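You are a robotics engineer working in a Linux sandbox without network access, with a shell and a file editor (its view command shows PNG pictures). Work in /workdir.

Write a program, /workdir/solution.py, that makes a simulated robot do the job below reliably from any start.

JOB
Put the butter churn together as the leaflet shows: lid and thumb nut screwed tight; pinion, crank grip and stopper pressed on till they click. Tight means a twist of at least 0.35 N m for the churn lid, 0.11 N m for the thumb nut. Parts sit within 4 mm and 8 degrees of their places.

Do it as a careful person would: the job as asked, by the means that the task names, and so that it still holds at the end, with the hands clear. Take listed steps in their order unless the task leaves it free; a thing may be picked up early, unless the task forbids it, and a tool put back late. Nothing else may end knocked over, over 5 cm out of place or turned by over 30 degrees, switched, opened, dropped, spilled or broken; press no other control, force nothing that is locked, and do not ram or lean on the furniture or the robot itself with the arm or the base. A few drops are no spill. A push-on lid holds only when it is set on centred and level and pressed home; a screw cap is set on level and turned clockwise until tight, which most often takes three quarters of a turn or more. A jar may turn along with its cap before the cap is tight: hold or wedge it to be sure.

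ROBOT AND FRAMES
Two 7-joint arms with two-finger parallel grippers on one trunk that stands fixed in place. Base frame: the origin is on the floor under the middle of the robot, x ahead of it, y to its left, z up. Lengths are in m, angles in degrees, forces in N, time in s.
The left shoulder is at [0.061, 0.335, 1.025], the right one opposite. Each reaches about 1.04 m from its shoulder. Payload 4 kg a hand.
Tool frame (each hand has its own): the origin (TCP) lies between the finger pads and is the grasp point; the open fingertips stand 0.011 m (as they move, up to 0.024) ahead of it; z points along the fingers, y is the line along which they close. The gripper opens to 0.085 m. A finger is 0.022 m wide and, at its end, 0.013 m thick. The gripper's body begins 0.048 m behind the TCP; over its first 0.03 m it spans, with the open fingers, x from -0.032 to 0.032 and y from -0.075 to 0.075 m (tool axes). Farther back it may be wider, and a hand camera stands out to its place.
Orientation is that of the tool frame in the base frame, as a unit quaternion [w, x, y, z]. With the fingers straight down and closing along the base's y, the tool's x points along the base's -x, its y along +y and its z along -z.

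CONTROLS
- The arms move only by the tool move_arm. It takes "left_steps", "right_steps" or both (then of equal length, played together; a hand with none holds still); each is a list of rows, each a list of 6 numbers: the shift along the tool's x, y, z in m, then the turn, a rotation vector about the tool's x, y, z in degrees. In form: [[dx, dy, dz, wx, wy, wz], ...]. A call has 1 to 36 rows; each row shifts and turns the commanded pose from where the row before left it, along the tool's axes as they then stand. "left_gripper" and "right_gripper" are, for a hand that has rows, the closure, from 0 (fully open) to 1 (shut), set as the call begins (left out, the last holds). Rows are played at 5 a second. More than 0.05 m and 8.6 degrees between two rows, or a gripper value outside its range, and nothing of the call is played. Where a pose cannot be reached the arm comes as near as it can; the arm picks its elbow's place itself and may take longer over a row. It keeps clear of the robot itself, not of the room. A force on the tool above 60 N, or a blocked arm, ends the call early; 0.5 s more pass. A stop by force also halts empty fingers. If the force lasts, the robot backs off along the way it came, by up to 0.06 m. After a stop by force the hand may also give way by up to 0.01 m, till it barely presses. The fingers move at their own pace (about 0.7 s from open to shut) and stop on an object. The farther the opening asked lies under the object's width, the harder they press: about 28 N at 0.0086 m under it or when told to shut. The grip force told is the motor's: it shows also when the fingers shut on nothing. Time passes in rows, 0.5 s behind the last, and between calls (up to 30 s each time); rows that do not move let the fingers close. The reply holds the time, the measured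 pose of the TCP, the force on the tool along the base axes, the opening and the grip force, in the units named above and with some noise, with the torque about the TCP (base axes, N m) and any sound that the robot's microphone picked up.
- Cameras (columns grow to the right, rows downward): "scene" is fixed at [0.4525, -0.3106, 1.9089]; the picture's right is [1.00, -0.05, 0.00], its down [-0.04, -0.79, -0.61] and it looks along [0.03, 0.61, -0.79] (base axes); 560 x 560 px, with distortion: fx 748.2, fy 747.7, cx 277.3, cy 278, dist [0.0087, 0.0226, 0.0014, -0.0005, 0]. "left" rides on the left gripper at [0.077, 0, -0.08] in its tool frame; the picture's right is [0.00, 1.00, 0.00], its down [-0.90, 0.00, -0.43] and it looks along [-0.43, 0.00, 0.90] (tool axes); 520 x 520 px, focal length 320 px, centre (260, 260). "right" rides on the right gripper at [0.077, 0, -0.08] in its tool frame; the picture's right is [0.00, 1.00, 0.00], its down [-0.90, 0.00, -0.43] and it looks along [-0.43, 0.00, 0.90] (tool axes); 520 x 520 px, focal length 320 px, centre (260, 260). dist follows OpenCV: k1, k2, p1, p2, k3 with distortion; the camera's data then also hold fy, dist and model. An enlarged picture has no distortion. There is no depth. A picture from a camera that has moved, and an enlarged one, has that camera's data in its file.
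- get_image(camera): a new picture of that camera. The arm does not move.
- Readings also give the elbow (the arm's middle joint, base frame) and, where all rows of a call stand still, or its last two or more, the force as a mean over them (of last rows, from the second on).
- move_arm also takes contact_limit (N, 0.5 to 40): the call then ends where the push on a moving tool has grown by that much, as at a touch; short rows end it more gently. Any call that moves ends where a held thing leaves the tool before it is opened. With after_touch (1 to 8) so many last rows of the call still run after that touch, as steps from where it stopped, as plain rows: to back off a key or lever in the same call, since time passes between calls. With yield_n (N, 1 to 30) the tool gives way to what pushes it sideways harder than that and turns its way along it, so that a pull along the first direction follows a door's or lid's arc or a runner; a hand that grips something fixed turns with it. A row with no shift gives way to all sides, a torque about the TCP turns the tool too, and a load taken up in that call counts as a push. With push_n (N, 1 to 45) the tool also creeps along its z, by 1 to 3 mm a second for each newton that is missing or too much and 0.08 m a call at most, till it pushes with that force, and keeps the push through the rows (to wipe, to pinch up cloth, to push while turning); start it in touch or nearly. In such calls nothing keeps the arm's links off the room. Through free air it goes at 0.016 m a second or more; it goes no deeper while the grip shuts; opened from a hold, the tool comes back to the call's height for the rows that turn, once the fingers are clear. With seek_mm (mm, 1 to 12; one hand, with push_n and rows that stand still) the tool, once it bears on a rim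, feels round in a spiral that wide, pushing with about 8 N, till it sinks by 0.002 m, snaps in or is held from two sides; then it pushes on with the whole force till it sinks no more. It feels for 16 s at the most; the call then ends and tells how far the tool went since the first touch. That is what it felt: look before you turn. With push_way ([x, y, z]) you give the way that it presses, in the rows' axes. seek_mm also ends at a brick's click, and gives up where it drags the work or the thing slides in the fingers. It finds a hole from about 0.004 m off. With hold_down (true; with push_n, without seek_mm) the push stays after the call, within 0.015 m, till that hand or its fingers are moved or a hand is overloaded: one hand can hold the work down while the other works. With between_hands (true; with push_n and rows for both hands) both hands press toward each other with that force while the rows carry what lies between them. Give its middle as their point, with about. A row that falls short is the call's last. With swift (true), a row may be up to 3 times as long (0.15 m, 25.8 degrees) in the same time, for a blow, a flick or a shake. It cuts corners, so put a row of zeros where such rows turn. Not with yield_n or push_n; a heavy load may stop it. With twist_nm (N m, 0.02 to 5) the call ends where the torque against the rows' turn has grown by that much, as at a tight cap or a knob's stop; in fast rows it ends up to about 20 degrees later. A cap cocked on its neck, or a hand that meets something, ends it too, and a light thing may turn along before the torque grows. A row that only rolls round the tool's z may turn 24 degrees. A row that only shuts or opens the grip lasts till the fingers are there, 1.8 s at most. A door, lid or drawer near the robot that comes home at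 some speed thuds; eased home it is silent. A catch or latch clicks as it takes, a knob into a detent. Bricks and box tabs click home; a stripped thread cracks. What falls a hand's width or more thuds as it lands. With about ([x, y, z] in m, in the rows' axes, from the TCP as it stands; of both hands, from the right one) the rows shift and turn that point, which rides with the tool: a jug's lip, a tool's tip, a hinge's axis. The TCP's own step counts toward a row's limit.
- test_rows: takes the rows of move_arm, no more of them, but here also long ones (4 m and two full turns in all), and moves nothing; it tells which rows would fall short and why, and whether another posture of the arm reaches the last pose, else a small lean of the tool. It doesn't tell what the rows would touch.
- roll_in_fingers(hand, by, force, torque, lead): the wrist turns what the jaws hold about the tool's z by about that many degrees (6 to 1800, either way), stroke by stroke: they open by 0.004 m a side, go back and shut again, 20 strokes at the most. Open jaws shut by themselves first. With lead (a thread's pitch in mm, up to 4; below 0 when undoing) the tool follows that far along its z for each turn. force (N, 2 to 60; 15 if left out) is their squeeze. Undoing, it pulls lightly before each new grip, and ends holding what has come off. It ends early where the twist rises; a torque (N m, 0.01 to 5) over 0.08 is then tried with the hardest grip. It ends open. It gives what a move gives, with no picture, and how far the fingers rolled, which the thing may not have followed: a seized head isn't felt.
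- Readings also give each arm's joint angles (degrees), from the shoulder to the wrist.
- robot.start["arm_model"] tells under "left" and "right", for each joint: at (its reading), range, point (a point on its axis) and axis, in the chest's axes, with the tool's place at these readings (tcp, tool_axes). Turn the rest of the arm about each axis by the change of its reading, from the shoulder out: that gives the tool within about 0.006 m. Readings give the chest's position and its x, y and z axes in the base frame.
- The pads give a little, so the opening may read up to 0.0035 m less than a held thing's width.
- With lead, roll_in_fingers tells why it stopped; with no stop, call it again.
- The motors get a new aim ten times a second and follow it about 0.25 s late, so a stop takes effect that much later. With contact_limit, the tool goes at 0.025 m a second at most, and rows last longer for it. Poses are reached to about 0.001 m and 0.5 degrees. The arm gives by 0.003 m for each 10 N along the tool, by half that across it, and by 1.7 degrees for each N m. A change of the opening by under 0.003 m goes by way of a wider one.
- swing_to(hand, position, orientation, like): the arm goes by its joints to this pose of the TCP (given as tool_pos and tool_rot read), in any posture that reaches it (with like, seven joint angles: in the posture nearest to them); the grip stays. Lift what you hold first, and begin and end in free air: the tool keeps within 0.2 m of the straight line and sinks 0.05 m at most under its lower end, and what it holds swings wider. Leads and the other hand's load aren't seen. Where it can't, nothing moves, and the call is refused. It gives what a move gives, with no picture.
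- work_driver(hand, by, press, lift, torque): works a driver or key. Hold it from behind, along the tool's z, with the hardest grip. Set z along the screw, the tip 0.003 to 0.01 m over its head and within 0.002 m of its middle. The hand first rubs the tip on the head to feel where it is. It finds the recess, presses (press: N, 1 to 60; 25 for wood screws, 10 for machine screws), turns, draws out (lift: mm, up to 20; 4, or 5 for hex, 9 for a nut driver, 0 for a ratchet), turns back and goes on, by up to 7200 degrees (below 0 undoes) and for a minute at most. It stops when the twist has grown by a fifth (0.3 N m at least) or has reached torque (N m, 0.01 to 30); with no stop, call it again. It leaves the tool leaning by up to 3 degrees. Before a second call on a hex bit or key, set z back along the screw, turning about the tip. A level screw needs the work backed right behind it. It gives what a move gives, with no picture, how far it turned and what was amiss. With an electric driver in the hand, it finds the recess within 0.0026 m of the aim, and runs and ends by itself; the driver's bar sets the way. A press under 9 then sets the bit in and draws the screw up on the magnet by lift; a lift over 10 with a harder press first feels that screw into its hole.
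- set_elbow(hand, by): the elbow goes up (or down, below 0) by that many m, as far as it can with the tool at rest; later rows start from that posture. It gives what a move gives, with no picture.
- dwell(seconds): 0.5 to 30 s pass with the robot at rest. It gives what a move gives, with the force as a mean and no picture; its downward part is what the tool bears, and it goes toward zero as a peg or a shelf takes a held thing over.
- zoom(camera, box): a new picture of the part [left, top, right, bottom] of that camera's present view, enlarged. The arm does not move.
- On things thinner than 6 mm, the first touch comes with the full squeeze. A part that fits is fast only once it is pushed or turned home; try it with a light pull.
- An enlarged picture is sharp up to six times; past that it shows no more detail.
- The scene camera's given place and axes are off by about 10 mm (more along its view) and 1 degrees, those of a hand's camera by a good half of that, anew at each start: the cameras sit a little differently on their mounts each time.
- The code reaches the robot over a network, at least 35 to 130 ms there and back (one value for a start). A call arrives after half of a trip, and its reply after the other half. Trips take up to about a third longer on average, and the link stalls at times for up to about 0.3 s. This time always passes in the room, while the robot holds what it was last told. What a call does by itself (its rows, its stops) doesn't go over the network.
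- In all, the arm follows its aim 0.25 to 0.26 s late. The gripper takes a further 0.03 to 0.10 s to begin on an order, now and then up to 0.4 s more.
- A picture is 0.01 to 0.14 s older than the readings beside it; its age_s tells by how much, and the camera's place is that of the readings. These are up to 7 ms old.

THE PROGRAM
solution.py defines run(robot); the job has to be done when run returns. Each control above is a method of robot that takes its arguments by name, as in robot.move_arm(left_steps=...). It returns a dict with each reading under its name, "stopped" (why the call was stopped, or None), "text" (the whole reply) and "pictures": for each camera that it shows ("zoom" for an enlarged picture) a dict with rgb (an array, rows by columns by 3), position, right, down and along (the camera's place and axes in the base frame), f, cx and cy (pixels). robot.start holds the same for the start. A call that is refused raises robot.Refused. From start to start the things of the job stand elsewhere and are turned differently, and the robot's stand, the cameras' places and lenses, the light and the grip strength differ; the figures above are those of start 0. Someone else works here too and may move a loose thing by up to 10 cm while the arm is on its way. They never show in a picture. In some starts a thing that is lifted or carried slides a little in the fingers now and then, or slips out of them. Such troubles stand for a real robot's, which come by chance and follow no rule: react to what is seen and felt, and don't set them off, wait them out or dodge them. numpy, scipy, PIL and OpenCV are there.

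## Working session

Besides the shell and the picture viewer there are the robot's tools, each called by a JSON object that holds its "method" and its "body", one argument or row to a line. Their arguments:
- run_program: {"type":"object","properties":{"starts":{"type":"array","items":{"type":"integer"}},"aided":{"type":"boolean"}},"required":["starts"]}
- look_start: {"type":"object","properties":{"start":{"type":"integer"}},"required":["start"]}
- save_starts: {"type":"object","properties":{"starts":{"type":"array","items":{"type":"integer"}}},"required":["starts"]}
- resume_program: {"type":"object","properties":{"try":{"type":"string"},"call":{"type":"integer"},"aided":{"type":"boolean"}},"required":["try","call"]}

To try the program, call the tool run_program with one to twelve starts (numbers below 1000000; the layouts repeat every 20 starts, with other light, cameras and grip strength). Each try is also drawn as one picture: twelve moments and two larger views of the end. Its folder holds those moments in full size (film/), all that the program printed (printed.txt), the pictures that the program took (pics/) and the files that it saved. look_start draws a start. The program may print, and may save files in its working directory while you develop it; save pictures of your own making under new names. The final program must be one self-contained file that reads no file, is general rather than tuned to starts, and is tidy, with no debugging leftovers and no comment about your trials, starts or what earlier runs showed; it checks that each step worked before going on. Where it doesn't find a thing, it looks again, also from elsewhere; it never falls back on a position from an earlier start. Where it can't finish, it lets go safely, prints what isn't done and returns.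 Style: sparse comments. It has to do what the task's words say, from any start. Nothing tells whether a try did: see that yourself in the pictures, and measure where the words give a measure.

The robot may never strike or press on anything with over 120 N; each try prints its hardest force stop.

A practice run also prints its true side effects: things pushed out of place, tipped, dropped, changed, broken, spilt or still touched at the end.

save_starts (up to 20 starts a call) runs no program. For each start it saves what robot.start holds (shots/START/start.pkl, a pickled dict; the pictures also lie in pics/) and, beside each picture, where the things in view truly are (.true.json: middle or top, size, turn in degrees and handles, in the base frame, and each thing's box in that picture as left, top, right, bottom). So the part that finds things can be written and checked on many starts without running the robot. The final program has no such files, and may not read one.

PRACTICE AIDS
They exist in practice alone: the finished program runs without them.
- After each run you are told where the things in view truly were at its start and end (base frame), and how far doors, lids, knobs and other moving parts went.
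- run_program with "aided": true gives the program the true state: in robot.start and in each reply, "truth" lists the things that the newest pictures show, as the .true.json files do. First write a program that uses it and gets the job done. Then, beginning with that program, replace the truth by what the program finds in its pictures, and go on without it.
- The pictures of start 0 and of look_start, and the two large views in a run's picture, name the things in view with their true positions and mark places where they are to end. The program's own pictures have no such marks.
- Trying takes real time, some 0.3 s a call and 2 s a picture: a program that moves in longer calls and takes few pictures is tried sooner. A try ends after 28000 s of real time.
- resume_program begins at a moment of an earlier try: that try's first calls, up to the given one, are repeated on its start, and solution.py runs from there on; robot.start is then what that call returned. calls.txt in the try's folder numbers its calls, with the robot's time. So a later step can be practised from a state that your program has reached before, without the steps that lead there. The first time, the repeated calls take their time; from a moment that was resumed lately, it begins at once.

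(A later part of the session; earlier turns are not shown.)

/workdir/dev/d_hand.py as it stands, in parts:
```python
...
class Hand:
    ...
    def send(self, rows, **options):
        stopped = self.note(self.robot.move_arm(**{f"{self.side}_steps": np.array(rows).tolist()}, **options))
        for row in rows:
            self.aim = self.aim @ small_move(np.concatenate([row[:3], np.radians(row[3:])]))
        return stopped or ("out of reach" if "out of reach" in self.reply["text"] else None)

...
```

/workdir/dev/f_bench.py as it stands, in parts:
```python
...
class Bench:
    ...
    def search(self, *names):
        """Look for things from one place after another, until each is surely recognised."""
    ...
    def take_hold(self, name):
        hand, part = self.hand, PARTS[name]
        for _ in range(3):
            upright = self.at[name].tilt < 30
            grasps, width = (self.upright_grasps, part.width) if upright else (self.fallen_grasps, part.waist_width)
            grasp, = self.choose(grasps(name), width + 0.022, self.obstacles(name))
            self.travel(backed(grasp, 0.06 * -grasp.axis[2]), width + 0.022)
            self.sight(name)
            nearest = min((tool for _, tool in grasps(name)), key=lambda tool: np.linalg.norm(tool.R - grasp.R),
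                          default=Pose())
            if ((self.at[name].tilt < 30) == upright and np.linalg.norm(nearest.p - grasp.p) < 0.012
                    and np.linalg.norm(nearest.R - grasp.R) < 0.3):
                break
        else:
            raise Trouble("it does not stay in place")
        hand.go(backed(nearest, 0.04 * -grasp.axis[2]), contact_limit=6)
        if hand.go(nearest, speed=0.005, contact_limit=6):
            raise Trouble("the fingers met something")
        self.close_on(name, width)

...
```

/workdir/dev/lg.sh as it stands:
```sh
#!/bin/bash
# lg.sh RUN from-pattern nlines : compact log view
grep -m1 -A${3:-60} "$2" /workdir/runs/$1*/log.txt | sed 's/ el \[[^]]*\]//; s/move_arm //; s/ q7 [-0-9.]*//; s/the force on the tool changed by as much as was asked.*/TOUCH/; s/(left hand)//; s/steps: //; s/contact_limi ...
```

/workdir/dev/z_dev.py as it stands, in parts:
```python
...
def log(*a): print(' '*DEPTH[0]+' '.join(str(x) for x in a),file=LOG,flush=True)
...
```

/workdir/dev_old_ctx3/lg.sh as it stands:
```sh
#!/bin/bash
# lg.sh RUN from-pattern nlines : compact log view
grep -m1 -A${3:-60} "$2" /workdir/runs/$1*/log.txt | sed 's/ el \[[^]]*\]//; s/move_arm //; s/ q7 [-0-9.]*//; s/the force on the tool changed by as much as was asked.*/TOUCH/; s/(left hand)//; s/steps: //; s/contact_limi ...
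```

```bash
cd /workdir && for s in 6 0; do echo == $s; grep -n "TRUTH churn \(jar\|crank\|lid\)" runs/025_start$s/log.txt | cut -c1-120; done; dev/lg.sh 025_start6 "> fasten lid" 50 190
```

```text
== 6
49: TRUTH churn jar [0.5, 0.509, 0.802] -45.0 tilt 0 [0.74, 0.865]
54: TRUTH churn lid [0.708, 0.418, 0.782] -22.0 tilt 0 [0.74, 0.825]
98: TRUTH churn jar [0.5, 0.509, 0.802] -47.0 tilt 0 [0.74, 0.865]
99: TRUTH churn lid [0.518, 0.49, 0.896] -44.0 tilt 0 [0.853, 0.938]
165: TRUTH churn jar [0.5, 0.509, 0.802] -47.0 tilt 0 [0.74, 0.865]
194: TRUTH churn jar [0.5, 0.509, 0.802] -47.0 tilt 0 [0.74, 0.865]
222: TRUTH churn jar [0.5, 0.509, 0.802] -47.0 tilt 0 [0.74, 0.865]
227: TRUTH churn crank [0.58, 0.294, 0.756] -39.0 tilt 0 [0.74, 0.772]
250: TRUTH churn jar [0.5, 0.509, 0.802] -47.0 tilt 0 [0.74, 0.865]
251: TRUTH churn crank [0.567, 0.444, 0.932] -43.0 tilt 6 [0.912, 0.953]
283: TRUTH churn jar [0.509, 0.513, 0.802] -58.0 tilt 0 [0.74, 0.865]
284: TRUTH churn crank [0.554, 0.432, 0.934] -72.0 tilt 2 [0.916, 0.951]
315: TRUTH churn jar [0.509, 0.513, 0.802] -58.0 tilt 0 [0.74, 0.865]
316: TRUTH churn crank [0.554, 0.432, 0.934] -71.0 tilt 2 [0.916, 0.951]
343: TRUTH churn jar [0.509, 0.513, 0.802] -58.0 tilt 0 [0.74, 0.865]
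== 0
45: TRUTH churn jar [0.559, 0.545, 0.802] -41.0 tilt 0 [0.74, 0.865]
51: TRUTH churn lid [0.679, 0.374, 0.782] -22.0 tilt 0 [0.74, 0.825]
92: TRUTH churn jar [0.562, 0.545, 0.802] -43.0 tilt 0 [0.74, 0.865]
93: TRUTH churn lid [0.582, 0.527, 0.896] -42.0 tilt 0 [0.853, 0.938]
122: TRUTH churn jar [0.562, 0.545, 0.802] -43.0 tilt 0 [0.74, 0.865]
149: TRUTH churn jar [0.562, 0.545, 0.802] -43.0 tilt 0 [0.74, 0.865]
178: TRUTH churn jar [0.562, 0.545, 0.802] -43.0 tilt 0 [0.74, 0.865]
183: TRUTH churn crank [0.519, 0.332, 0.756] -53.0 tilt 0 [0.74, 0.772]
205: TRUTH churn jar [0.562, 0.545, 0.802] -43.0 tilt 0 [0.74, 0.865]
206: TRUTH churn crank [0.632, 0.484, 0.932] -38.0 tilt 6 [0.912, 0.953]
240: TRUTH churn jar [0.563, 0.545, 0.802] -43.0 tilt 0 [0.74, 0.865]
241: TRUTH churn crank [0.627, 0.478, 0.934] -55.0 tilt 2 [0.916, 0.951]
269: TRUTH churn jar [0.563, 0.545, 0.802] -43.0 tilt 0 [0.74, 0.865]
270: TRUTH churn crank [0.627, 0.478, 0.934] -54.0 tilt 2 [0.916, 0.951]
298: TRUTH churn jar [0.563, 0.545, 0.802] -43.0 tilt 0 [0.74, 0.865]
> fasten lid
 #103 t240.5 {26, push_n: 14.0, twist_nm: 0.17} (518.6,487.8,900.0 yaw 104.2 tilt 0.2) F [-5.0, -5.0, 13.9] Tz 0.11 w 0.0299
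 #104 t242.1 {5, push_n: 1.0} (518.6,488.7,900.1 yaw 104.1 tilt 0.0) F [-0.3, -2.1, -1.8] Tz 0.01 w 0.0299
 #105 t243.1 {1, gripper: 0.46} (518.7,489.7,900.2 yaw 104.1 tilt 0.5) F [-0.2, 1.1, -0.7] Tz 0.01 w 0.0466
 #106 t244.7 {5} (518.3,490.8,987.5 yaw 104.1 tilt 0.5) F [-0.3, -1.0, 0.4] Tz 0.0 w 0.0466
 #107 t245.7 {2} (518.2,490.8,987.1 yaw 104.1 tilt 0.5) F [-0.2, -0.2, 0.7] Tz 0.04 w 0.0466
 #108 t251.4 {26} (518.5,489.8,985.7 yaw -75.8 tilt 0.1) F [1.4, 0.5, 0.1] Tz -0.01 w 0.0466
 #109 t252.3 set_elbow {hand: left, by: 0.15} (518.5,489.8,985.6 yaw -75.8 tilt 0.1) F [0.2, -0.7, 0.1] Tz 0.01 w 0.0466 left hand out of reach, approached as far as the arm can: row 1
 #110 t254.0 {5} (519.5,491.2,950.6 yaw -75.8 tilt 0.1) F [-1.4, -0.6, 0.0] Tz -0.02 w 0.0466
 #111 t257.2 {13, cl: 6} (518.2,489.3,900.0 yaw -75.8 tilt 0.1) F [0.4, -0.8, 0.5] Tz 0.01 w 0.0466
 #112 t258.4 {1, gripper: 1.0} (518.2,489.3,900.0 yaw -75.8 tilt 0.1) F [-0.4, -0.2, -0.4] Tz 0.0 w 0.0301
 #113 t262.7 {23, push_n: 14.0, twist_nm: 0.17} (518.4,489.5,896.9 yaw 148.2 tilt 0.5) F [0.7, 0.0, 1.1] Tz -0.06 w 0.0297 stopped in row 19 : the torque grew by the amount asked; the comman
 #114 t264.5 {6, push_n: 25.0} (518.8,489.1,894.4 yaw 143.6 tilt 0.7) F [-4.9, -3.0, 23.9] Tz 0.0 w 0.0287
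 #115 t266.3 {6, push_n: 25.0} (518.8,489.1,894.3 yaw 139.4 tilt 0.8) F [-5.7, -2.4, 25.2] Tz 0.12 w 0.0287
 #116 t268.1 {6, push_n: 25.0} (518.8,489.1,894.2 yaw 135.2 tilt 0.7) F [-4.0, -2.9, 25.0] Tz 0.24 w 0.0287
 #117 t269.9 {6, push_n: 25.0} (518.8,489.1,894.2 yaw 130.8 tilt 0.8) F [-4.9, -2.2, 25.5] Tz 0.33 w 0.0287
 #118 t271.7 {6, push_n: 25.0} (518.8,489.1,894.1 yaw 126.5 tilt 0.8) F [-4.0, -2.7, 24.5] Tz 0.44 w 0.0287
 #119 t273.5 {6, push_n: 25.0} (518.8,489.1,894.0 yaw 122.0 tilt 0.9) F [-4.5, -2.2, 25.1] Tz 0.54 w 0.0287
 #120 t275.1 {5, push_n: 1.0} (518.3,489.3,894.1 yaw 121.1 tilt 0.7) F [-0.3, -2.4, 0.7] Tz 0.1 w 0.0287
 #121 t276.1 {1, gripper: 0.474} (518.3,489.6,894.1 yaw 121.1 tilt 0.7) F [1.0, -0.3, 0.4] Tz 0.01 w 0.0442
 #122 t283.2 {32} (519.0,491.4,1003.5 yaw -45.8 tilt 0.1) F [-0.1, 0.5, 0.4] Tz 0.01 w 0.0442
 #123 t284.1 set_elbow {hand: left, by: 0.15} (519.0,491.4,1003.4 yaw -45.9 tilt 0.2) F [0.3, 0.2, -0.5] Tz 0.02 w 0.0442 left hand out of reach, approached as far as the arm can: row 1
 locate lid Fit(518.3,490.4,853.3 yaw -44.3 tilt 0.0) s=0.59
 TRUTH churn jar [0.5, 0.509, 0.802] -47.0 tilt 0 [0.74, 0.865]
 TRUTH churn lid [0.518, 0.49, 0.896] -44.0 tilt 0 [0.853, 0.938]
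> pick bush
 #125 t290.6 {14, gripper: 0.426} (408.4,403.2,836.3 yaw -10.0 tilt 7.8) F [-0.1, -0.4, 0.1] Tz 0.01 w 0.0484
 AT bush (421.8,401.1,740.3 yaw -0.2 tilt 0.0) mid [0.4218 0.4011 0.7503]
 TRUTH shaft bush [0.421, 0.4, 0.75] 36.0 tilt 0 [0.74, 0.76]
 #127 t292.6 {3, cl: 6} (411.7,402.5,816.8 yaw -10.0 tilt 7.7) F [0.1, 0.4, 1.0] Tz 0.02 w 0.0484
 #128 t295.2 {10, cl: 6} (418.4,401.8,777.2 yaw -9.9 tilt 7.9) F [-0.9, 0.3, 0.3] Tz 0.02 w 0.0484
 #129 t296.4 {1, gripper: 1.0} (418.7,401.9,777.7 yaw -9.9 tilt 8.0) F [0.4, 0.8, -0.7] Tz -0.01 w 0.0267
 #130 t297.9 {5} (417.5,401.3,807.7 yaw -9.9 tilt 8.0) F [-0.1, 0.2, -0.1] Tz 0.01 w 0.0267
 grip bush s=0.87 skew 7.8 (-2.6,0.0,-37.1 yaw 9.8 tilt 7.8) True
> set_on bush
 #132 t302.1 {16} (554.9,474.2,998.1 yaw -23.9 tilt 8.0) F [0.4, -0.1, 0.2] Tz -0.02 w 0.0267
 #133 t303.0 {2} (554.9,474.2,998.1 yaw -23.9 tilt 8.0) F [0.6, 0.1, -0.1] Tz 0.0 w 0.0267
 locate lid Fit(518.5,490.8,853.3 yaw -44.1 tilt 0.0) s=0.63
 grip bush s=0.90 skew 7.8 (-2.6,0.0,-37.0 yaw 9.8 tilt 7.8) True
 #136 t305.8 {5} (515.6,493.5,982.5 yaw -23.9 tilt 7.8) F [0.4, 0.1, -0.7] Tz 0.04 w 0.0267
 #137 t306.8 {2} (515.6,493.5,982.7 yaw -23.9 tilt 7.8) F [-0.4, 0.7, 0.1] Tz 0.01 w 0.0267
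 grip bush s=0.89 skew 7.9 (-2.7,-0.0,-37.0 yaw 9.8 tilt 7.9) True
 > shaft_tip Shape
 < shaft_tip [0.5162 0.492  0.9088] 
 #140 t310.1 {8, cl: 6} (514.7,493.3,952.9 yaw -23.9 tilt 7.8) F [1.9, 0.1, -0.9] Tz -0.01 w 0.0267
 > slide_on (518.5,490.8,874.0 yaw -14.1 tilt 0.0) (516.2,492.0,909.0 yaw -14.1 tilt 0.0)
  #141 t311.5 {12, cl: 6} (514.3,493.5,946.3 yaw -23.9 tilt 7.8) F [-0.3, -0.3, 0.1] Tz 0.02 w 0.0267 stopped in row 4 : TOUCH
  #142 t313.1 {5, push_n: 7.0} (514.4,492.4,946.3 yaw -23.9 tilt 8.1) F [0.5, -0.2, 6.0] Tz 0.05 w 0.0267
 < slide_on False 
! set_on Trouble('it does not go on')
> set_on bush
```

```bash
cd /workdir && dev/lg.sh 025_start6 "> fasten nut" 24 330; grep -n "does not go on" runs/025_start*/log.txt
```

```text
> fasten nut
 #249 t540.2 roll_in_fingers {hand: left, by: 1800, force: 20, torque: 0.07, lead: 1.25} (542.4,462.9,970.0 yaw 24.1 tilt 0.6) F [0.6, -0.4, 0.5] Tz -0.01 w 0.0405 fingers rolled: 1030.0 strokes: 6
 #250 t600.9 roll_in_fingers {hand: left, by: 1800, force: 20, torque: 0.07, lead: 1.25} (540.9,461.6,969.6 yaw -6.5 tilt 0.4) F [0.1, -0.2, 0.0] Tz 0.01 w 0.0396 fingers rolled: 750.0 strokes: 5
 #251 t626.2 roll_in_fingers {hand: left, by: 1800, force: 20, torque: 0.07, lead: 1.25} (541.5,460.3,969.6 yaw 95.4 tilt 0.5) F [0.8, -0.1, -0.9] Tz -0.02 w 0.0404 fingers rolled: 119.0 strokes: 3 stopped: the twist at the wrist rose to the torque asked for
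 #252 t630.4 {18} (542.0,460.3,969.3 yaw -135.7 tilt 0.6) F [0.0, 0.2, -0.5] Tz 0.03 w 0.0404
 #253 t631.6 {1, gripper: 1.0} (541.5,460.7,969.5 yaw -135.2 tilt 0.6) F [-1.4, 1.5, 1.0] Tz 0.05 w 0.0274
 #254 t636.2 {35, push_n: 7.0, twist_nm: 0.16} (543.6,461.0,969.2 yaw -150.5 tilt 0.8) F [-0.6, 0.7, 1.0] Tz -0.01 w 0.0274 stopped in row 11 : the torque grew by the amount asked; the commanded pose is now the measured one
 #255 t637.2 {1, gripper: 0.536} (543.6,460.9,969.2 yaw -150.5 tilt 0.8) F [-1.1, 0.3, 0.3] Tz -0.02 w 0.0401
 #256 t639.0 {6} (545.5,461.4,1029.3 yaw -150.5 tilt 0.8) F [0.8, 0.1, 0.9] Tz 0.02 w 0.0401
 locate nut Fit(542.5,461.3,932.3 yaw -115.1 tilt 0.1) s=0.85
 locate crank Fit(542.5,461.5,919.6 yaw -71.7 tilt 1.5) s=0.78
 TRUTH churn jar [0.509, 0.513, 0.802] -58.0 tilt 0 [0.74, 0.865]
 TRUTH churn crank [0.554, 0.432, 0.934] -72.0 tilt 2 [0.916, 0.951]
 TRUTH thumb nut [0.544, 0.461, 0.942] -55.0 tilt 0 [0.931, 0.953]
> pick grip
 #259 t645.9 {21, gripper: 0.435} (773.4,328.0,846.4 yaw -40.0 tilt 8.0) F [-0.1, -0.2, 0.0] Tz 0.01 w 0.0482
 #260 t646.9 {2} (773.5,328.0,846.8 yaw -40.0 tilt 8.0) F [0.8, 0.4, 0.2] Tz 0.02 w 0.0482
 AT grip (784.6,321.0,740.3 yaw 0.2 tilt 0.0) mid [0.7846 0.321  0.7623]
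 TRUTH crank grip [0.785, 0.32, 0.762] 28.0 tilt 0 [0.74, 0.784]
 #262 t648.9 {3, cl: 6} (778.2,326.1,827.0 yaw -40.0 tilt 8.0) F [-0.4, 0.4, 0.8] Tz -0.03 w 0.0482
 #263 t651.5 {10, cl: 6} (781.7,324.2,788.8 yaw -40.0 tilt 8.0) F [0.5, -0.7, 0.3] Tz 0.03 w 0.0482
 #264 t652.7 {1, gripper: 1.0} (781.8,324.2,789.0 yaw -40.0 tilt 8.0) F [-0.9, 0.4, -0.1] Tz 0.01 w 0.0259
 #265 t654.3 {5} (782.3,323.5,819.8 yaw -40.0 tilt 8.0) F [1.2, 0.0, 0.4] Tz -0.01 w 0.0259
 grip grip s=0.63 skew 8.4 (-2.6,-0.1,-48.0 yaw 40.5 tilt 8.4) True
> set_on grip
runs/025_start13/log.txt:124:! set_on Trouble('it does not go on')
runs/025_start13/log.txt:316:EVENTS bush@146:T it does not go on
runs/025_start6/log.txt:124:! set_on Trouble('it does not go on')
runs/025_start6/log.txt:139:! set_on Trouble('it does not go on')
runs/025_start6/log.txt:347:EVENTS bush@142:T it does not go on bush@152:T it does not go on
```

```bash
cd /workdir && for d in runs/025_start* runs/024_start*; do echo == $d; grep -A16 "> fasten nut" $d/log.txt | grep "roll_in\|twist_nm\|TRUTH churn" | sed 's/ el \[[^]]*\]//; s/move_arm //; s/ q7 [-0-9.]*//; s/{hand: left, by: 1800, force: 20,//; s/the commanded.*//; s/stopped: the twist at the wrist.*/STOP/' | cut -c1-170; grep -A2 -B0 "TRUTH churn jar" $d/log.txt | grep -B1 "TRUTH churn crank" | head -2; done 2>&1 | head -90
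```

```text
== runs/025_start0
 #206 t466.0 roll_in_fingers  torque: 0.07, lead: 1.25} (609.1,502.8,968.5 yaw 22.4 tilt 0.2) F [0.3, 0.5, 0.8] Tz -0.03 w 0.0408 fingers rolled: 1030.0 strokes: 6
 #207 t545.2 roll_in_fingers  torque: 0.07, lead: 1.25} (609.0,501.6,966.9 yaw 99.3 tilt 0.5) F [0.8, 0.1, 0.5] Tz 0.01 w 0.0408 fingers rolled: 862.0 strokes: 7 STOP
 #210 t553.5 {steps: 35, push_n: 7.0, twist_nm: 0.16} (608.1,501.4,967.2 yaw -139.7 tilt 0.8) F [0.6, 1.3, 0.7] Tz -0.03 w 0.0271 stopped in row 6 (left hand): the torque
 TRUTH churn jar [0.563, 0.545, 0.802] -43.0 tilt 0 [0.74, 0.865]
 TRUTH churn crank [0.627, 0.478, 0.934] -55.0 tilt 2 [0.916, 0.951]
 TRUTH churn jar [0.562, 0.545, 0.802] -43.0 tilt 0 [0.74, 0.865]
 TRUTH churn crank [0.632, 0.484, 0.932] -38.0 tilt 6 [0.912, 0.953]
== runs/025_start10
 #261 t524.0 roll_in_fingers  torque: 0.07, lead: 1.25} (624.8,489.7,971.3 yaw 26.9 tilt 0.3) F [-0.1, 0.3, -0.2] Tz -0.04 w 0.0412 fingers rolled: 1030.0 strokes: 6
 #262 t583.9 roll_in_fingers  torque: 0.07, lead: 1.25} (624.3,488.9,968.3 yaw 16.4 tilt 0.2) F [0.4, -0.6, -0.3] Tz 0.01 w 0.0412 fingers rolled: 730.0 strokes: 5
 #263 t608.9 roll_in_fingers  torque: 0.07, lead: 1.25} (624.9,488.1,968.3 yaw 107.2 tilt 0.3) F [0.4, -0.8, -0.5] Tz 0.01 w 0.0412 fingers rolled: 142.0 strokes: 3 STOP
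 #266 t617.3 {steps: 35, push_n: 7.0, twist_nm: 0.16} (625.8,488.7,969.0 yaw -144.1 tilt 0.6) F [-0.2, 1.6, 0.2] Tz -0.06 w 0.0279 stopped in row 7 (left hand): the torqu
 TRUTH churn jar [0.571, 0.519, 0.802] -31.0 tilt 0 [0.74, 0.865]
 TRUTH churn crank [0.648, 0.468, 0.934] -44.0 tilt 2 [0.916, 0.951]
 TRUTH churn jar [0.568, 0.518, 0.802] -28.0 tilt 0 [0.74, 0.865]
 TRUTH churn crank [0.652, 0.478, 0.932] -22.0 tilt 6 [0.912, 0.953]
== runs/025_start13
 #233 t465.9 roll_in_fingers  torque: 0.07, lead: 1.25} (585.7,462.2,968.7 yaw 25.4 tilt 0.6) F [-0.8, -0.2, -0.1] Tz 0.0 w 0.0403 fingers rolled: 1030.0 strokes: 6
 #234 t546.0 roll_in_fingers  torque: 0.07, lead: 1.25} (585.8,460.1,966.8 yaw 97.4 tilt 0.7) F [0.5, 0.1, -0.2] Tz -0.03 w 0.0403 fingers rolled: 881.0 strokes: 7 STOP
 #237 t553.7 {steps: 35, push_n: 7.0, twist_nm: 0.16} (585.8,460.9,966.8 yaw -142.9 tilt 0.9) F [-1.2, 1.0, -0.9] Tz -0.05 w 0.0273 stopped in row 5 (left hand): the torq
 TRUTH churn jar [0.541, 0.505, 0.802] -41.0 tilt 0 [0.74, 0.865]
 TRUTH churn crank [0.604, 0.437, 0.934] -56.0 tilt 2 [0.916, 0.951]
 TRUTH churn jar [0.539, 0.504, 0.802] -37.0 tilt 0 [0.74, 0.865]
 TRUTH churn crank [0.61, 0.443, 0.932] -40.0 tilt 6 [0.912, 0.953]
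== runs/025_start17
 #277 t557.2 roll_in_fingers  torque: 0.07, lead: 1.25} (621.1,466.1,967.9 yaw 25.1 tilt 0.4) F [0.0, 0.2, 0.6] Tz -0.04 w 0.0402 fingers rolled: 1030.0 strokes: 6
 #278 t617.0 roll_in_fingers  torque: 0.07, lead: 1.25} (621.0,464.9,965.8 yaw 15.2 tilt 0.4) F [0.0, -0.1, -0.4] Tz -0.01 w 0.0402 fingers rolled: 730.0 strokes: 5
 #279 t642.9 roll_in_fingers  torque: 0.07, lead: 1.25} (621.4,464.7,965.5 yaw 103.6 tilt 0.6) F [0.1, -0.8, 0.3] Tz -0.02 w 0.0397 fingers rolled: 143.0 strokes: 3 STOP
 #282 t651.2 {steps: 35, push_n: 7.0, twist_nm: 0.16} (621.3,465.8,965.2 yaw -144.6 tilt 0.6) F [0.4, 1.3, 0.3] Tz -0.06 w 0.0269 stopped in row 6 (left hand): the torque
 TRUTH churn jar [0.582, 0.514, 0.802] -53.0 tilt 0 [0.74, 0.865]
 TRUTH churn crank [0.637, 0.44, 0.934] -59.0 tilt 2 [0.916, 0.951]
 TRUTH churn jar [0.58, 0.514, 0.802] -51.0 tilt 0 [0.74, 0.865]
 TRUTH churn crank [0.642, 0.444, 0.933] -45.0 tilt 6 [0.913, 0.953]
== runs/025_start4
 #213 t462.2 roll_in_fingers  torque: 0.07, lead: 1.25} (629.1,526.6,969.0 yaw 27.2 tilt 0.5) F [0.2, 0.9, 0.2] Tz -0.05 w 0.0406 fingers rolled: 1030.0 strokes: 6
 #214 t522.2 roll_in_fingers  torque: 0.07, lead: 1.25} (630.8,523.6,967.3 yaw 27.1 tilt 0.7) F [-0.3, -0.1, 0.8] Tz -0.03 w 0.0406 fingers rolled: 720.0 strokes: 5
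 #215 t548.0 roll_in_fingers  torque: 0.07, lead: 1.25} (630.5,523.9,967.1 yaw 102.3 tilt 0.2) F [0.0, 0.2, -0.3] Tz 0.03 w 0.0406 fingers rolled: 143.0 strokes: 3 STOP
 #218 t556.0 {steps: 35, push_n: 7.0, twist_nm: 0.16} (630.6,523.8,967.1 yaw -138.5 tilt 0.3) F [-0.1, 0.2, -0.2] Tz -0.13 w 0.0272 stopped in row 6 (left hand): the torq
 TRUTH churn jar [0.573, 0.548, 0.802] -25.0 tilt 0 [0.74, 0.865]
 TRUTH churn crank [0.657, 0.509, 0.934] -30.0 tilt 2 [0.916, 0.951]
 TRUTH churn jar [0.568, 0.546, 0.802] -20.0 tilt 0 [0.74, 0.865]
 TRUTH churn crank [0.658, 0.52, 0.933] -13.0 tilt 6 [0.913, 0.952]
== runs/025_start6
 #249 t540.2 roll_in_fingers  torque: 0.07, lead: 1.25} (542.4,462.9,970.0 yaw 24.1 tilt 0.6) F [0.6, -0.4, 0.5] Tz -0.01 w 0.0405 fingers rolled: 1030.0 strokes: 6
 #250 t600.9 roll_in_fingers  torque: 0.07, lead: 1.25} (540.9,461.6,969.6 yaw -6.5 tilt 0.4) F [0.1, -0.2, 0.0] Tz 0.01 w 0.0396 fingers rolled: 750.0 strokes: 5
 #251 t626.2 roll_in_fingers  torque: 0.07, lead: 1.25} (541.5,460.3,969.6 yaw 95.4 tilt 0.5) F [0.8, -0.1, -0.9] Tz -0.02 w 0.0404 fingers rolled: 119.0 strokes: 3 STOP
 #254 t636.2 {steps: 35, push_n: 7.0, twist_nm: 0.16} (543.6,461.0,969.2 yaw -150.5 tilt 0.8) F [-0.6, 0.7, 1.0] Tz -0.01 w 0.0274 stopped in row 11 (left hand): the torq
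 TRUTH churn jar [0.509, 0.513, 0.802] -58.0 tilt 0 [0.74, 0.865]
 TRUTH churn crank [0.554, 0.432, 0.934] -72.0 tilt 2 [0.916, 0.951]
 TRUTH churn jar [0.5, 0.509, 0.802] -47.0 tilt 0 [0.74, 0.865]
 TRUTH churn crank [0.567, 0.444, 0.932] -43.0 tilt 6 [0.912, 0.953]
== runs/024_start10
 #243 t740.0 roll_in_fingers  torque: 0.07, lead: 1.25} (622.7,493.5,969.3 yaw 22.8 tilt 0.3) F [-0.2, 0.1, -0.1] Tz 0.02 w 0.0414 fingers rolled: 1030.0 strokes: 6
 #244 t819.4 roll_in_fingers  torque: 0.07, lead: 1.25} (623.7,491.7,967.6 yaw 99.1 tilt 0.7) F [0.4, 0.2, -0.2] Tz 0.0 w 0.0414 fingers rolled: 862.0 strokes: 7 STOP
 #247 t831.5 {steps: 35, push_n: 7.0, twist_nm: 0.16} (624.2,491.4,968.9 yaw -146.6 tilt 0.8) F [-0.4, 0.2, 1.0] Tz -0.03 w 0.0273 stopped in row 9 (left hand): the torqu
 TRUTH churn jar [0.567, 0.518, 0.802] -25.0 tilt 0 [0.74, 0.865]
 TRUTH churn crank [0.654, 0.487, 0.934] -10.0 tilt 2 [0.916, 0.951]
 TRUTH churn jar [0.564, 0.516, 0.802] -22.0 tilt 0 [0.74, 0.865]
 TRUTH churn crank [0.653, 0.491, 0.933] -4.0 tilt 5 [0.913, 0.953]
== runs/024_start13
== runs/024_start17
== runs/024_start2
 #217 t736.2 roll_in_fingers  torque: 0.07, lead: 1.25} (559.7,443.0,967.3 yaw 23.2 tilt 0.6) F [0.4, -0.1, -0.2] Tz 0.0 w 0.0414 fingers rolled: 1030.0 strokes: 6
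 #218 t796.5 roll_in_fingers  torque: 0.07, lead: 1.25} (558.8,443.0,965.7 yaw -7.5 tilt 0.5) F [0.5, 0.2, 0.0] Tz 0.01 w 0.0414 fingers rolled: 750.0 strokes: 5
 #219 t822.5 roll_in_fingers  torque: 0.07, lead: 1.25} (558.4,442.5,965.7 yaw 100.9 tilt 0.3) F [0.1, -0.2, -0.4] Tz -0.03 w 0.0414 fingers rolled: 119.0 strokes: 3 STOP
 #222 t833.3 {steps: 35, push_n: 7.0, twist_nm: 0.16} (558.7,442.6,965.8 yaw -145.2 tilt 0.6) F [-0.6, -0.2, -0.2] Tz 0.03 w 0.0271 stopped in row 6 (left hand): the torq
 TRUTH churn jar [0.539, 0.502, 0.802] -71.0 tilt 0 [0.74, 0.865]
 TRUTH churn crank [0.574, 0.416, 0.934] -59.0 tilt 2 [0.916, 0.951]
 TRUTH churn jar [0.538, 0.502, 0.802] -69.0 tilt 0 [0.74, 0.865]
 TRUTH churn crank [0.58, 0.42, 0.933] -50.0 tilt 5 [0.913, 0.952]
== runs/024_start4
 #240 t714.3 roll_in_fingers  torque: 0.07, lead: 1.25} (628.6,529.9,969.1 yaw 27.9 tilt 0.6) F [-0.5, -0.1, -0.4] Tz 0.0 w 0.0402 fingers rolled: 1030.0 strokes: 6
 #241 t795.1 roll_in_fingers  torque: 0.07, lead: 1.25} (629.3,529.7,966.9 yaw 105.4 tilt 0.5) F [-0.1, -0.5, 0.5] Tz 0.0 w 0.0402 fingers rolled: 861.0 strokes: 7 STOP
 #244 t805.7 {steps: 35, push_n: 7.0, twist_nm: 0.16} (629.4,529.8,967.6 yaw -138.5 tilt 0.3) F [-0.6, -1.2, 0.7] Tz -0.13 w 0.027 stopped in row 7 (left hand): the torqu
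 TRUTH churn jar [0.569, 0.547, 0.802] -15.0 tilt 0 [0.74, 0.865]
 TRUTH churn crank [0.66, 0.528, 0.934] -4.0 tilt 2 [0.916, 0.951]
 TRUTH churn jar [0.567, 0.547, 0.802] -15.0 tilt 0 [0.74, 0.865]
 TRUTH churn crank [0.658, 0.531, 0.933] 2.0 tilt 5 [0.913, 0.952]
== runs/024_start6
 #220 t707.3 roll_in_fingers  torque: 0.07, lead: 1.25} (545.4,465.0,969.1 yaw 20.0 tilt 0.2) F [-0.1, -0.5, 0.6] Tz 0.0 w 0.0404 fingers rolled: 1030.0 strokes: 6
 #221 t767.7 roll_in_fingers  torque: 0.07, lead: 1.25} (544.8,464.2,967.2 yaw -10.4 tilt 0.1) F [-0.1, -0.1, 0.8] Tz 0.01 w 0.0404 fingers rolled: 750.0 strokes: 5
 #222 t793.8 roll_in_fingers  torque: 0.07, lead: 1.25} (545.7,463.8,967.5 yaw 91.5 tilt 0.6) F [-0.7, 0.0, 0.2] Tz 0.01 w 0.0404 fingers rolled: 120.0 strokes: 3 STOP
 #225 t804.8 {steps: 35, push_n: 7.0, twist_nm: 0.16} (545.3,463.4,968.0 yaw -143.2 tilt 0.1) F [0.1, -0.1, 0.6] Tz -0.16 w 0.0277 stopped in row 6 (left hand): the torqu
 TRUTH churn jar [0.502, 0.508, 0.802] -47.0 tilt 0 [0.74, 0.865]
 TRUTH churn crank [0.573, 0.451, 0.934] -27.0 tilt 2 [0.916, 0.951]
 TRUTH churn jar [0.5, 0.508, 0.802] -44.0 tilt 0 [0.74, 0.865]
 TRUTH churn crank [0.574, 0.454, 0.933] -23.0 tilt 5 [0.913, 0.953]
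```

```bash
cd /workdir && sed -n 124,166p runs/025_start6/log.txt | sed 's/ el \[[^]]*\]//; s/move_arm //; s/ q7 [-0-9.]*//; s/the force on the tool changed by as much as was asked.*/TOUCH/; s/(left hand)//; s/steps: //; s/contact_limit/cl/' | cut -c1-190; echo; sed -n 113,140p runs/025_start13/log.txt | sed 's/ el \[[^]]*\]//; s/move_arm //; s/ q7 [-0-9.]*//; s/the force on the tool changed by as much as was asked.*/TOUCH/; s/(left hand)//; s/steps: //; s/contact_limit/cl/' | cut -c1-190; cat dev/ov.py
```

```text
! set_on Trouble('it does not go on')
> set_on bush
 #143 t315.7 {9} (543.7,456.4,996.1 yaw -53.5 tilt 7.8) F [-0.3, 0.0, 0.4] Tz 0.0 w 0.0267
 #144 t316.7 {2} (543.7,456.4,996.1 yaw -53.5 tilt 7.8) F [-0.3, 0.4, 0.2] Tz 0.04 w 0.0267
 locate lid Fit(518.3,490.4,853.3 yaw -44.2 tilt 0.0) s=0.62
 grip bush s=0.88 skew 7.3 (-2.5,-0.0,-37.0 yaw 9.8 tilt 7.3) True
 #147 t319.5 {6} (516.6,492.7,981.2 yaw -54.0 tilt 7.2) F [-0.1, 0.2, -1.2] Tz -0.01 w 0.0267
 grip bush s=0.89 skew 7.4 (-2.6,-0.0,-36.9 yaw 9.8 tilt 7.4) True
 > shaft_tip Shape
 < shaft_tip [0.5168 0.4924 0.9088] 
 #150 t322.6 {8, cl: 6} (514.3,493.3,951.5 yaw -54.0 tilt 7.2) F [1.0, -0.4, -0.4] Tz -0.02 w 0.0267
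 > slide_on (518.3,490.4,874.0 yaw -44.2 tilt 0.0) (516.8,492.4,909.0 yaw -44.2 tilt 0.0)
  #151 t324.0 {12, cl: 6} (515.4,495.0,946.5 yaw -54.0 tilt 7.3) F [-0.1, -0.6, 0.1] Tz -0.01 w 0.0267 stopped in row 4 : TOUCH
  #152 t325.6 {5, push_n: 7.0} (516.2,494.7,946.4 yaw -54.0 tilt 7.8) F [0.1, 0.0, 8.4] Tz 0.02 w 0.0267
 < slide_on False 
! set_on Trouble('it does not go on')
> set_on bush
 #153 t328.1 {9} (523.5,447.7,995.8 yaw -83.6 tilt 7.5) F [-0.3, -0.7, 0.4] Tz 0.0 w 0.0264
 #154 t329.1 {2} (523.5,447.7,995.9 yaw -83.6 tilt 7.5) F [0.4, -0.3, -0.8] Tz -0.03 w 0.0264
 locate lid Fit(518.0,490.3,853.3 yaw -44.4 tilt 0.0) s=0.61
 grip bush s=0.89 skew 6.8 (-2.5,-0.1,-36.9 yaw 9.8 tilt 6.8) True
 #157 t331.9 {6} (516.9,494.1,980.2 yaw -84.1 tilt 7.0) F [1.0, 0.6, 0.9] Tz 0.0 w 0.0264
 #158 t332.9 {2} (517.0,494.1,980.4 yaw -84.1 tilt 7.0) F [0.1, -0.2, -0.2] Tz 0.01 w 0.0264
 grip bush s=0.89 skew 6.8 (-2.5,-0.1,-37.0 yaw 9.7 tilt 6.8) True
 > shaft_tip Shape
 < shaft_tip [0.5176 0.4942 0.9088] 
 #161 t336.1 {8, cl: 6} (516.9,495.5,951.4 yaw -84.1 tilt 7.0) F [-0.5, -0.4, 0.2] Tz 0.03 w 0.0264
 > slide_on (518.0,490.3,874.0 yaw -74.4 tilt 0.0) (517.6,494.2,909.0 yaw -74.4 tilt 0.0)
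  #162 t337.4 {12, cl: 6} (517.5,494.9,945.8 yaw -84.3 tilt 6.9) F [-0.6, -0.6, 0.0] Tz 0.0 w 0.0259 stopped in row 4 : TOUCH
  #163 t339.0 {5, push_n: 7.0} (517.7,495.6,934.1 yaw -84.3 tilt 6.8) F [-0.8, -0.5, 5.6] Tz -0.01 w 0.0259
  #164 t340.7 {8, cl: 6} (518.0,493.6,920.5 yaw -84.3 tilt 6.9) F [-0.1, -1.5, 1.1] Tz 0.01 w 0.0259 stopped in row 6 : TOUCH
  #165 t342.3 {5, push_n: 7.0} (517.2,493.0,915.4 yaw -84.0 tilt 6.9) F [0.8, -2.9, 1.2] Tz 0.0 w 0.0259
  #166 t343.7 {4, cl: 6} (517.8,492.4,911.1 yaw -84.0 tilt 7.0) F [1.7, -3.6, 4.1] Tz 0.01 w 0.0259
  #167 t345.3 {5, push_n: 7.0} (517.8,492.3,911.0 yaw -84.0 tilt 6.8) F [0.9, -3.4, 7.0] Tz -0.01 w 0.0259
 < slide_on True 
> fasten bush
 #168 t346.9 {5, push_n: 1.0} (517.7,492.4,911.1 yaw -84.0 tilt 7.0) F [1.4, -1.5, 2.3] Tz -0.01 w 0.0259
 #169 t348.3 {1, gripper: 0.554} (516.3,493.8,910.6 yaw -84.0 tilt 7.0) F [-0.1, 0.3, 0.0] Tz -0.02 w 0.0378
 #170 t350.1 {6} (514.0,503.4,968.6 yaw -84.0 tilt 7.0) F [-0.2, 1.1, -0.1] Tz 0.03 w 0.0378
 #171 t351.1 {2} (514.1,503.3,968.2 yaw -84.0 tilt 7.0) F [-1.1, -0.2, -0.5] Tz 0.01 w 0.0378
 locate bush Fit(517.4,490.7,874.6 yaw -74.5 tilt 0.1) s=0.92
 TRUTH churn jar [0.5, 0.509, 0.802] -47.0 tilt 0 [0.74, 0.865]
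 TRUTH shaft bush [0.518, 0.49, 0.883] -49.0 tilt 0 [0.873, 0.893]

 grip bush s=0.86 skew 0.8 (1.2,-0.2,-37.8 yaw 19.6 tilt 0.8) True
 #140 t260.9 {6} (557.4,489.6,979.2 yaw -31.6 tilt 0.6) F [0.1, -1.3, 0.8] Tz 0.0 w 0.0254
 #141 t261.9 {2} (557.4,489.6,979.4 yaw -31.6 tilt 0.6) F [0.5, 0.0, -0.5] Tz 0.01 w 0.0254
 grip bush s=0.87 skew 0.9 (1.2,-0.2,-37.8 yaw 19.6 tilt 0.9) True
 > shaft_tip Shape
 < shaft_tip [0.5563 0.4894 0.9086] 
 #144 t265.1 {8, cl: 6} (556.0,488.8,952.6 yaw -32.0 tilt 0.8) F [1.1, -0.7, -0.1] Tz 0.0 w 0.0254
 > slide_on (558.8,488.3,873.8 yaw -12.2 tilt 0.0) (556.3,489.4,908.8 yaw -12.2 tilt 0.0)
  #145 t266.4 {12, cl: 6} (556.9,491.3,946.4 yaw -31.9 tilt 0.8) F [-0.3, 0.2, 0.7] Tz 0.0 w 0.0254 stopped in row 4 : TOUCH
  #146 t268.0 {5, push_n: 7.0} (557.5,490.4,946.3 yaw -32.0 tilt 0.6) F [-0.2, -0.7, 8.1] Tz 0.0 w 0.0254
 < slide_on False 
! set_on Trouble('it does not go on')
> set_on bush
 #147 t270.5 {9} (585.3,439.4,996.6 yaw -61.9 tilt 0.9) F [0.2, 0.3, -0.7] Tz 0.01 w 0.0254
 #148 t271.5 {2} (585.4,439.4,996.7 yaw -61.9 tilt 0.9) F [-0.1, 0.0, 0.5] Tz -0.02 w 0.0254
 locate lid Fit(559.0,488.5,853.1 yaw -42.1 tilt 0.0) s=0.59
 grip bush s=0.89 skew 1.0 (1.4,-0.2,-38.0 yaw 19.6 tilt 1.0) True
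 #151 t274.2 {6} (558.1,488.2,981.3 yaw -61.9 tilt 1.0) F [-1.0, -0.4, -0.9] Tz 0.01 w 0.0254
 grip bush s=0.87 skew 0.8 (1.3,-0.1,-37.9 yaw 19.6 tilt 0.8) True
 > shaft_tip Shape
 < shaft_tip [0.5586 0.489  0.9086] 
 #154 t277.4 {8, cl: 6} (556.9,489.0,952.3 yaw -61.9 tilt 1.0) F [-0.2, 0.4, -0.6] Tz -0.03 w 0.0254
 > slide_on (559.0,488.5,873.8 yaw -42.1 tilt 0.0) (558.6,489.0,908.8 yaw -42.1 tilt 0.0)
  #155 t280.4 {12, cl: 6} (559.2,488.4,910.4 yaw -61.3 tilt 0.7) F [2.0, -0.3, 2.6] Tz 0.02 w 0.0254
  #156 t281.9 {5, push_n: 7.0} (559.2,488.4,910.4 yaw -61.3 tilt 0.6) F [1.1, -0.7, 7.8] Tz -0.03 w 0.0254
 < slide_on True 
> fasten bush
 #157 t283.5 {5, push_n: 1.0} (559.2,488.4,910.5 yaw -61.3 tilt 0.7) F [2.3, 0.1, 0.3] Tz 0.03 w 0.0254
#!/usr/bin/env python3
# ov.py run [first last | n,n,n] -> v/a.png overlays of last fits per picture
import sys,pickle,cv2,glob,numpy as np
run=glob.glob('/workdir/runs/'+sys.argv[1]+'*')[0]; S=pickle.load(open(run+'/snap.pkl','rb'))
files=sorted(glob.glob(run+'/pics/*_zoom.png'),key=lambda f:int(f.split('/')[-1].split('_')[0]))
ns=[int(l.split()[0]) for l in open(run+'/calls.txt') if l.split()[-1]=='zoom']
F=dict(zip(ns[::-1],files[::-1])); ns=sorted(F)
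if len(sys.argv)>3: ns=[n for n in ns if int(sys.argv[2])<=n<=int(sys.argv[3])]
elif len(sys.argv)>2: ns=[int(x) for x in sys.argv[2].split(',')]
ims=[]
for n in ns:
    im=cv2.imread(F[n]); last={}
    for s in S:
        if s['n']==n and (s['name'] not in last or s['score']>last[s['name']]['score']-0.05): last[s['name']]=s
    for s in last.values():
        for U in s['U']:
            for u in U: cv2.circle(im,(int(round(float(u[0]))),int(round(float(u[1])))),1,(0,255,0),-1)
    cv2.putText(im,f'{n} '+' '.join(f"{k} {s['score']:.2f}" for k,s in last.items()),(5,22),0,0.7,(0,255,255),2)
    ims.append(im)
c=min(len(ims),3 if len(ims)<=6 else 4); sz=520 if len(ims)<=3 else 440 if len(ims)<=6 else 360
ims=[cv2.resize(i,(sz,sz),interpolation=cv2.INTER_AREA) for i in ims]
while len(ims)%c: ims.append(ims[0]*0)
cv2.imwrite('/workdir/v/a.png',np.vstack([np.hstack(ims[i:i+c]) for i in range(0,len(ims),c)]))
```

```bash
cd /workdir && python3 - <<'E'
import re,glob,numpy as np
for d in sorted(glob.glob('runs/025*')):
    a={'still':[],'move':[]}
    for l in open(d+'/log.txt'):
        m=re.search(r'move_arm \{steps: (\d+)\} .* F \[(.*?)\] Tz (\S+)',l)
        if m: a['still' if m.group(1)=='2' else 'move'].append([float(m.group(3))]+[float(x) for x in m.group(2).split(',')])
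    print(d,*[f"{k} n={len(v)} mean {np.mean(v,0).round(3)} sd {np.std(v,0).round(3)}" for k,v in a.items()])
E
for s in 0 4 10; do grep -A12 "> fasten nut" runs/025_start$s/log.txt | grep -B1 -A1 twist_nm | sed 's/ el \[[^]]*\]//; s/move_arm //' | cut -c1-150; done; grep -h "push_n: [23]5" runs/025_start{0,4,10,13,17}/log.txt | sed 's/.*push_n: \([0-9.]*\).*yaw \([-0-9.]*\).*Tz \([-0-9.]*\).*/\1:\2:\3/' | tr '\n' ' '
```

```text
runs/025_start0 still n=17 mean [ 0.009  0.229  0.153 -0.347] sd [0.021 0.388 0.539 0.573] move n=47 mean [ 0.001 -0.049 -0.055 -0.236] sd [0.022 0.486 0.591 0.578]
runs/025_start10 still n=28 mean [-0.     0.061 -0.168  0.043] sd [0.018 0.528 0.608 0.561] move n=50 mean [ 0.002  0.132 -0.104 -0.298] sd [0.024 0.42  0.5   0.582]
runs/025_start13 still n=10 mean [ 0.002 -0.02  -0.16  -0.08 ] sd [0.012 0.652 0.254 0.538] move n=49 mean [-0.    -0.071 -0.053 -0.253] sd [0.022 0.552 0.512 0.588]
runs/025_start17 still n=28 mean [ 0.001 -0.064  0.129 -0.15 ] sd [0.021 0.511 0.571 0.605] move n=52 mean [ 0.001  0.044  0.113 -0.344] sd [0.018 0.446 0.51  0.701]
runs/025_start4 still n=13 mean [ 0.    -0.015 -0.169  0.008] sd [0.015 0.402 0.604 0.527] move n=50 mean [ 0.003  0.028  0.012 -0.332] sd [0.021 0.579 0.548 0.728]
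runs/025_start6 still n=21 mean [ 0.001 -0.076 -0.095 -0.39 ] sd [0.02  0.537 0.362 0.552] move n=51 mean [ 0.002  0.01   0.053 -0.235] sd [0.017 0.583 0.608 0.697]
 #209 t550.5 {steps: 1, gripper: 1.0} (608.3,501.4,967.3 yaw -132.7 tilt 0.5) F [-0.6, 0.0, -0.3] Tz -0.02 w 0.0271 q7 -24.6
 #210 t553.5 {steps: 35, push_n: 7.0, twist_nm: 0.16} (608.1,501.4,967.2 yaw -139.7 tilt 0.8) F [0.6, 1.3, 0.7] Tz -0.03 w 0.0271 q7 -18.3 stopped in 
 #211 t554.5 {steps: 1, gripper: 0.54} (608.1,501.4,967.1 yaw -139.7 tilt 0.8) F [-0.2, 0.0, -0.5] Tz -0.01 w 0.0402 q7 -18.3
 #217 t553.4 {steps: 1, gripper: 1.0} (630.7,523.9,967.2 yaw -131.5 tilt 0.1) F [-0.4, -0.8, -0.8] Tz -0.02 w 0.0272 q7 -24.7
 #218 t556.0 {steps: 35, push_n: 7.0, twist_nm: 0.16} (630.6,523.8,967.1 yaw -138.5 tilt 0.3) F [-0.1, 0.2, -0.2] Tz -0.13 w 0.0272 q7 -18.5 stopped i
 #219 t556.9 {steps: 1, gripper: 0.539} (630.6,523.8,967.1 yaw -138.3 tilt 0.3) F [-0.1, -0.3, -0.3] Tz -0.03 w 0.0395 q7 -18.7
 #265 t614.3 {steps: 1, gripper: 1.0} (625.3,488.7,969.0 yaw -135.2 tilt 0.4) F [-1.5, 0.8, 0.6] Tz 0.0 w 0.0279 q7 -23.7
 #266 t617.3 {steps: 35, push_n: 7.0, twist_nm: 0.16} (625.8,488.7,969.0 yaw -144.1 tilt 0.6) F [-0.2, 1.6, 0.2] Tz -0.06 w 0.0279 q7 -15.7 stopped in
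 #267 t618.4 {steps: 1, gripper: 0.531} (625.8,488.7,968.9 yaw -144.1 tilt 0.6) F [-0.3, 0.5, -0.1] Tz 0.03 w 0.04 q7 -15.7
25.0:131.7:0.35 25.0:127.7:0.45 25.0:123.0:0.58 25.0:157.9:0.35 25.0:153.7:0.45 25.0:149.1:0.52 25.0:163.4:-0.05 25.0:159.6:0.27 25.0:155.2:0.26 25.0:150.5:0.25 25.0:146.4:0.46 25.0:141.8:0.58 25.0:158.0:-0.14 25.0:154.3:0.2 25.0:149.7:0.24 25.0:145.5:0.33 25.0:141.2:0.38 25.0:136.6:0.45 25.0:132.2:0.49 25.0:127.8:0.41 35.0:123.6:0.63 25.0:139.3:-0.17 25.0:135.3:0.04 25.0:131.1:0.26 25.0:126.8:0.34 25.0:122.1:0.43 25.0:117.7:0.53 
```

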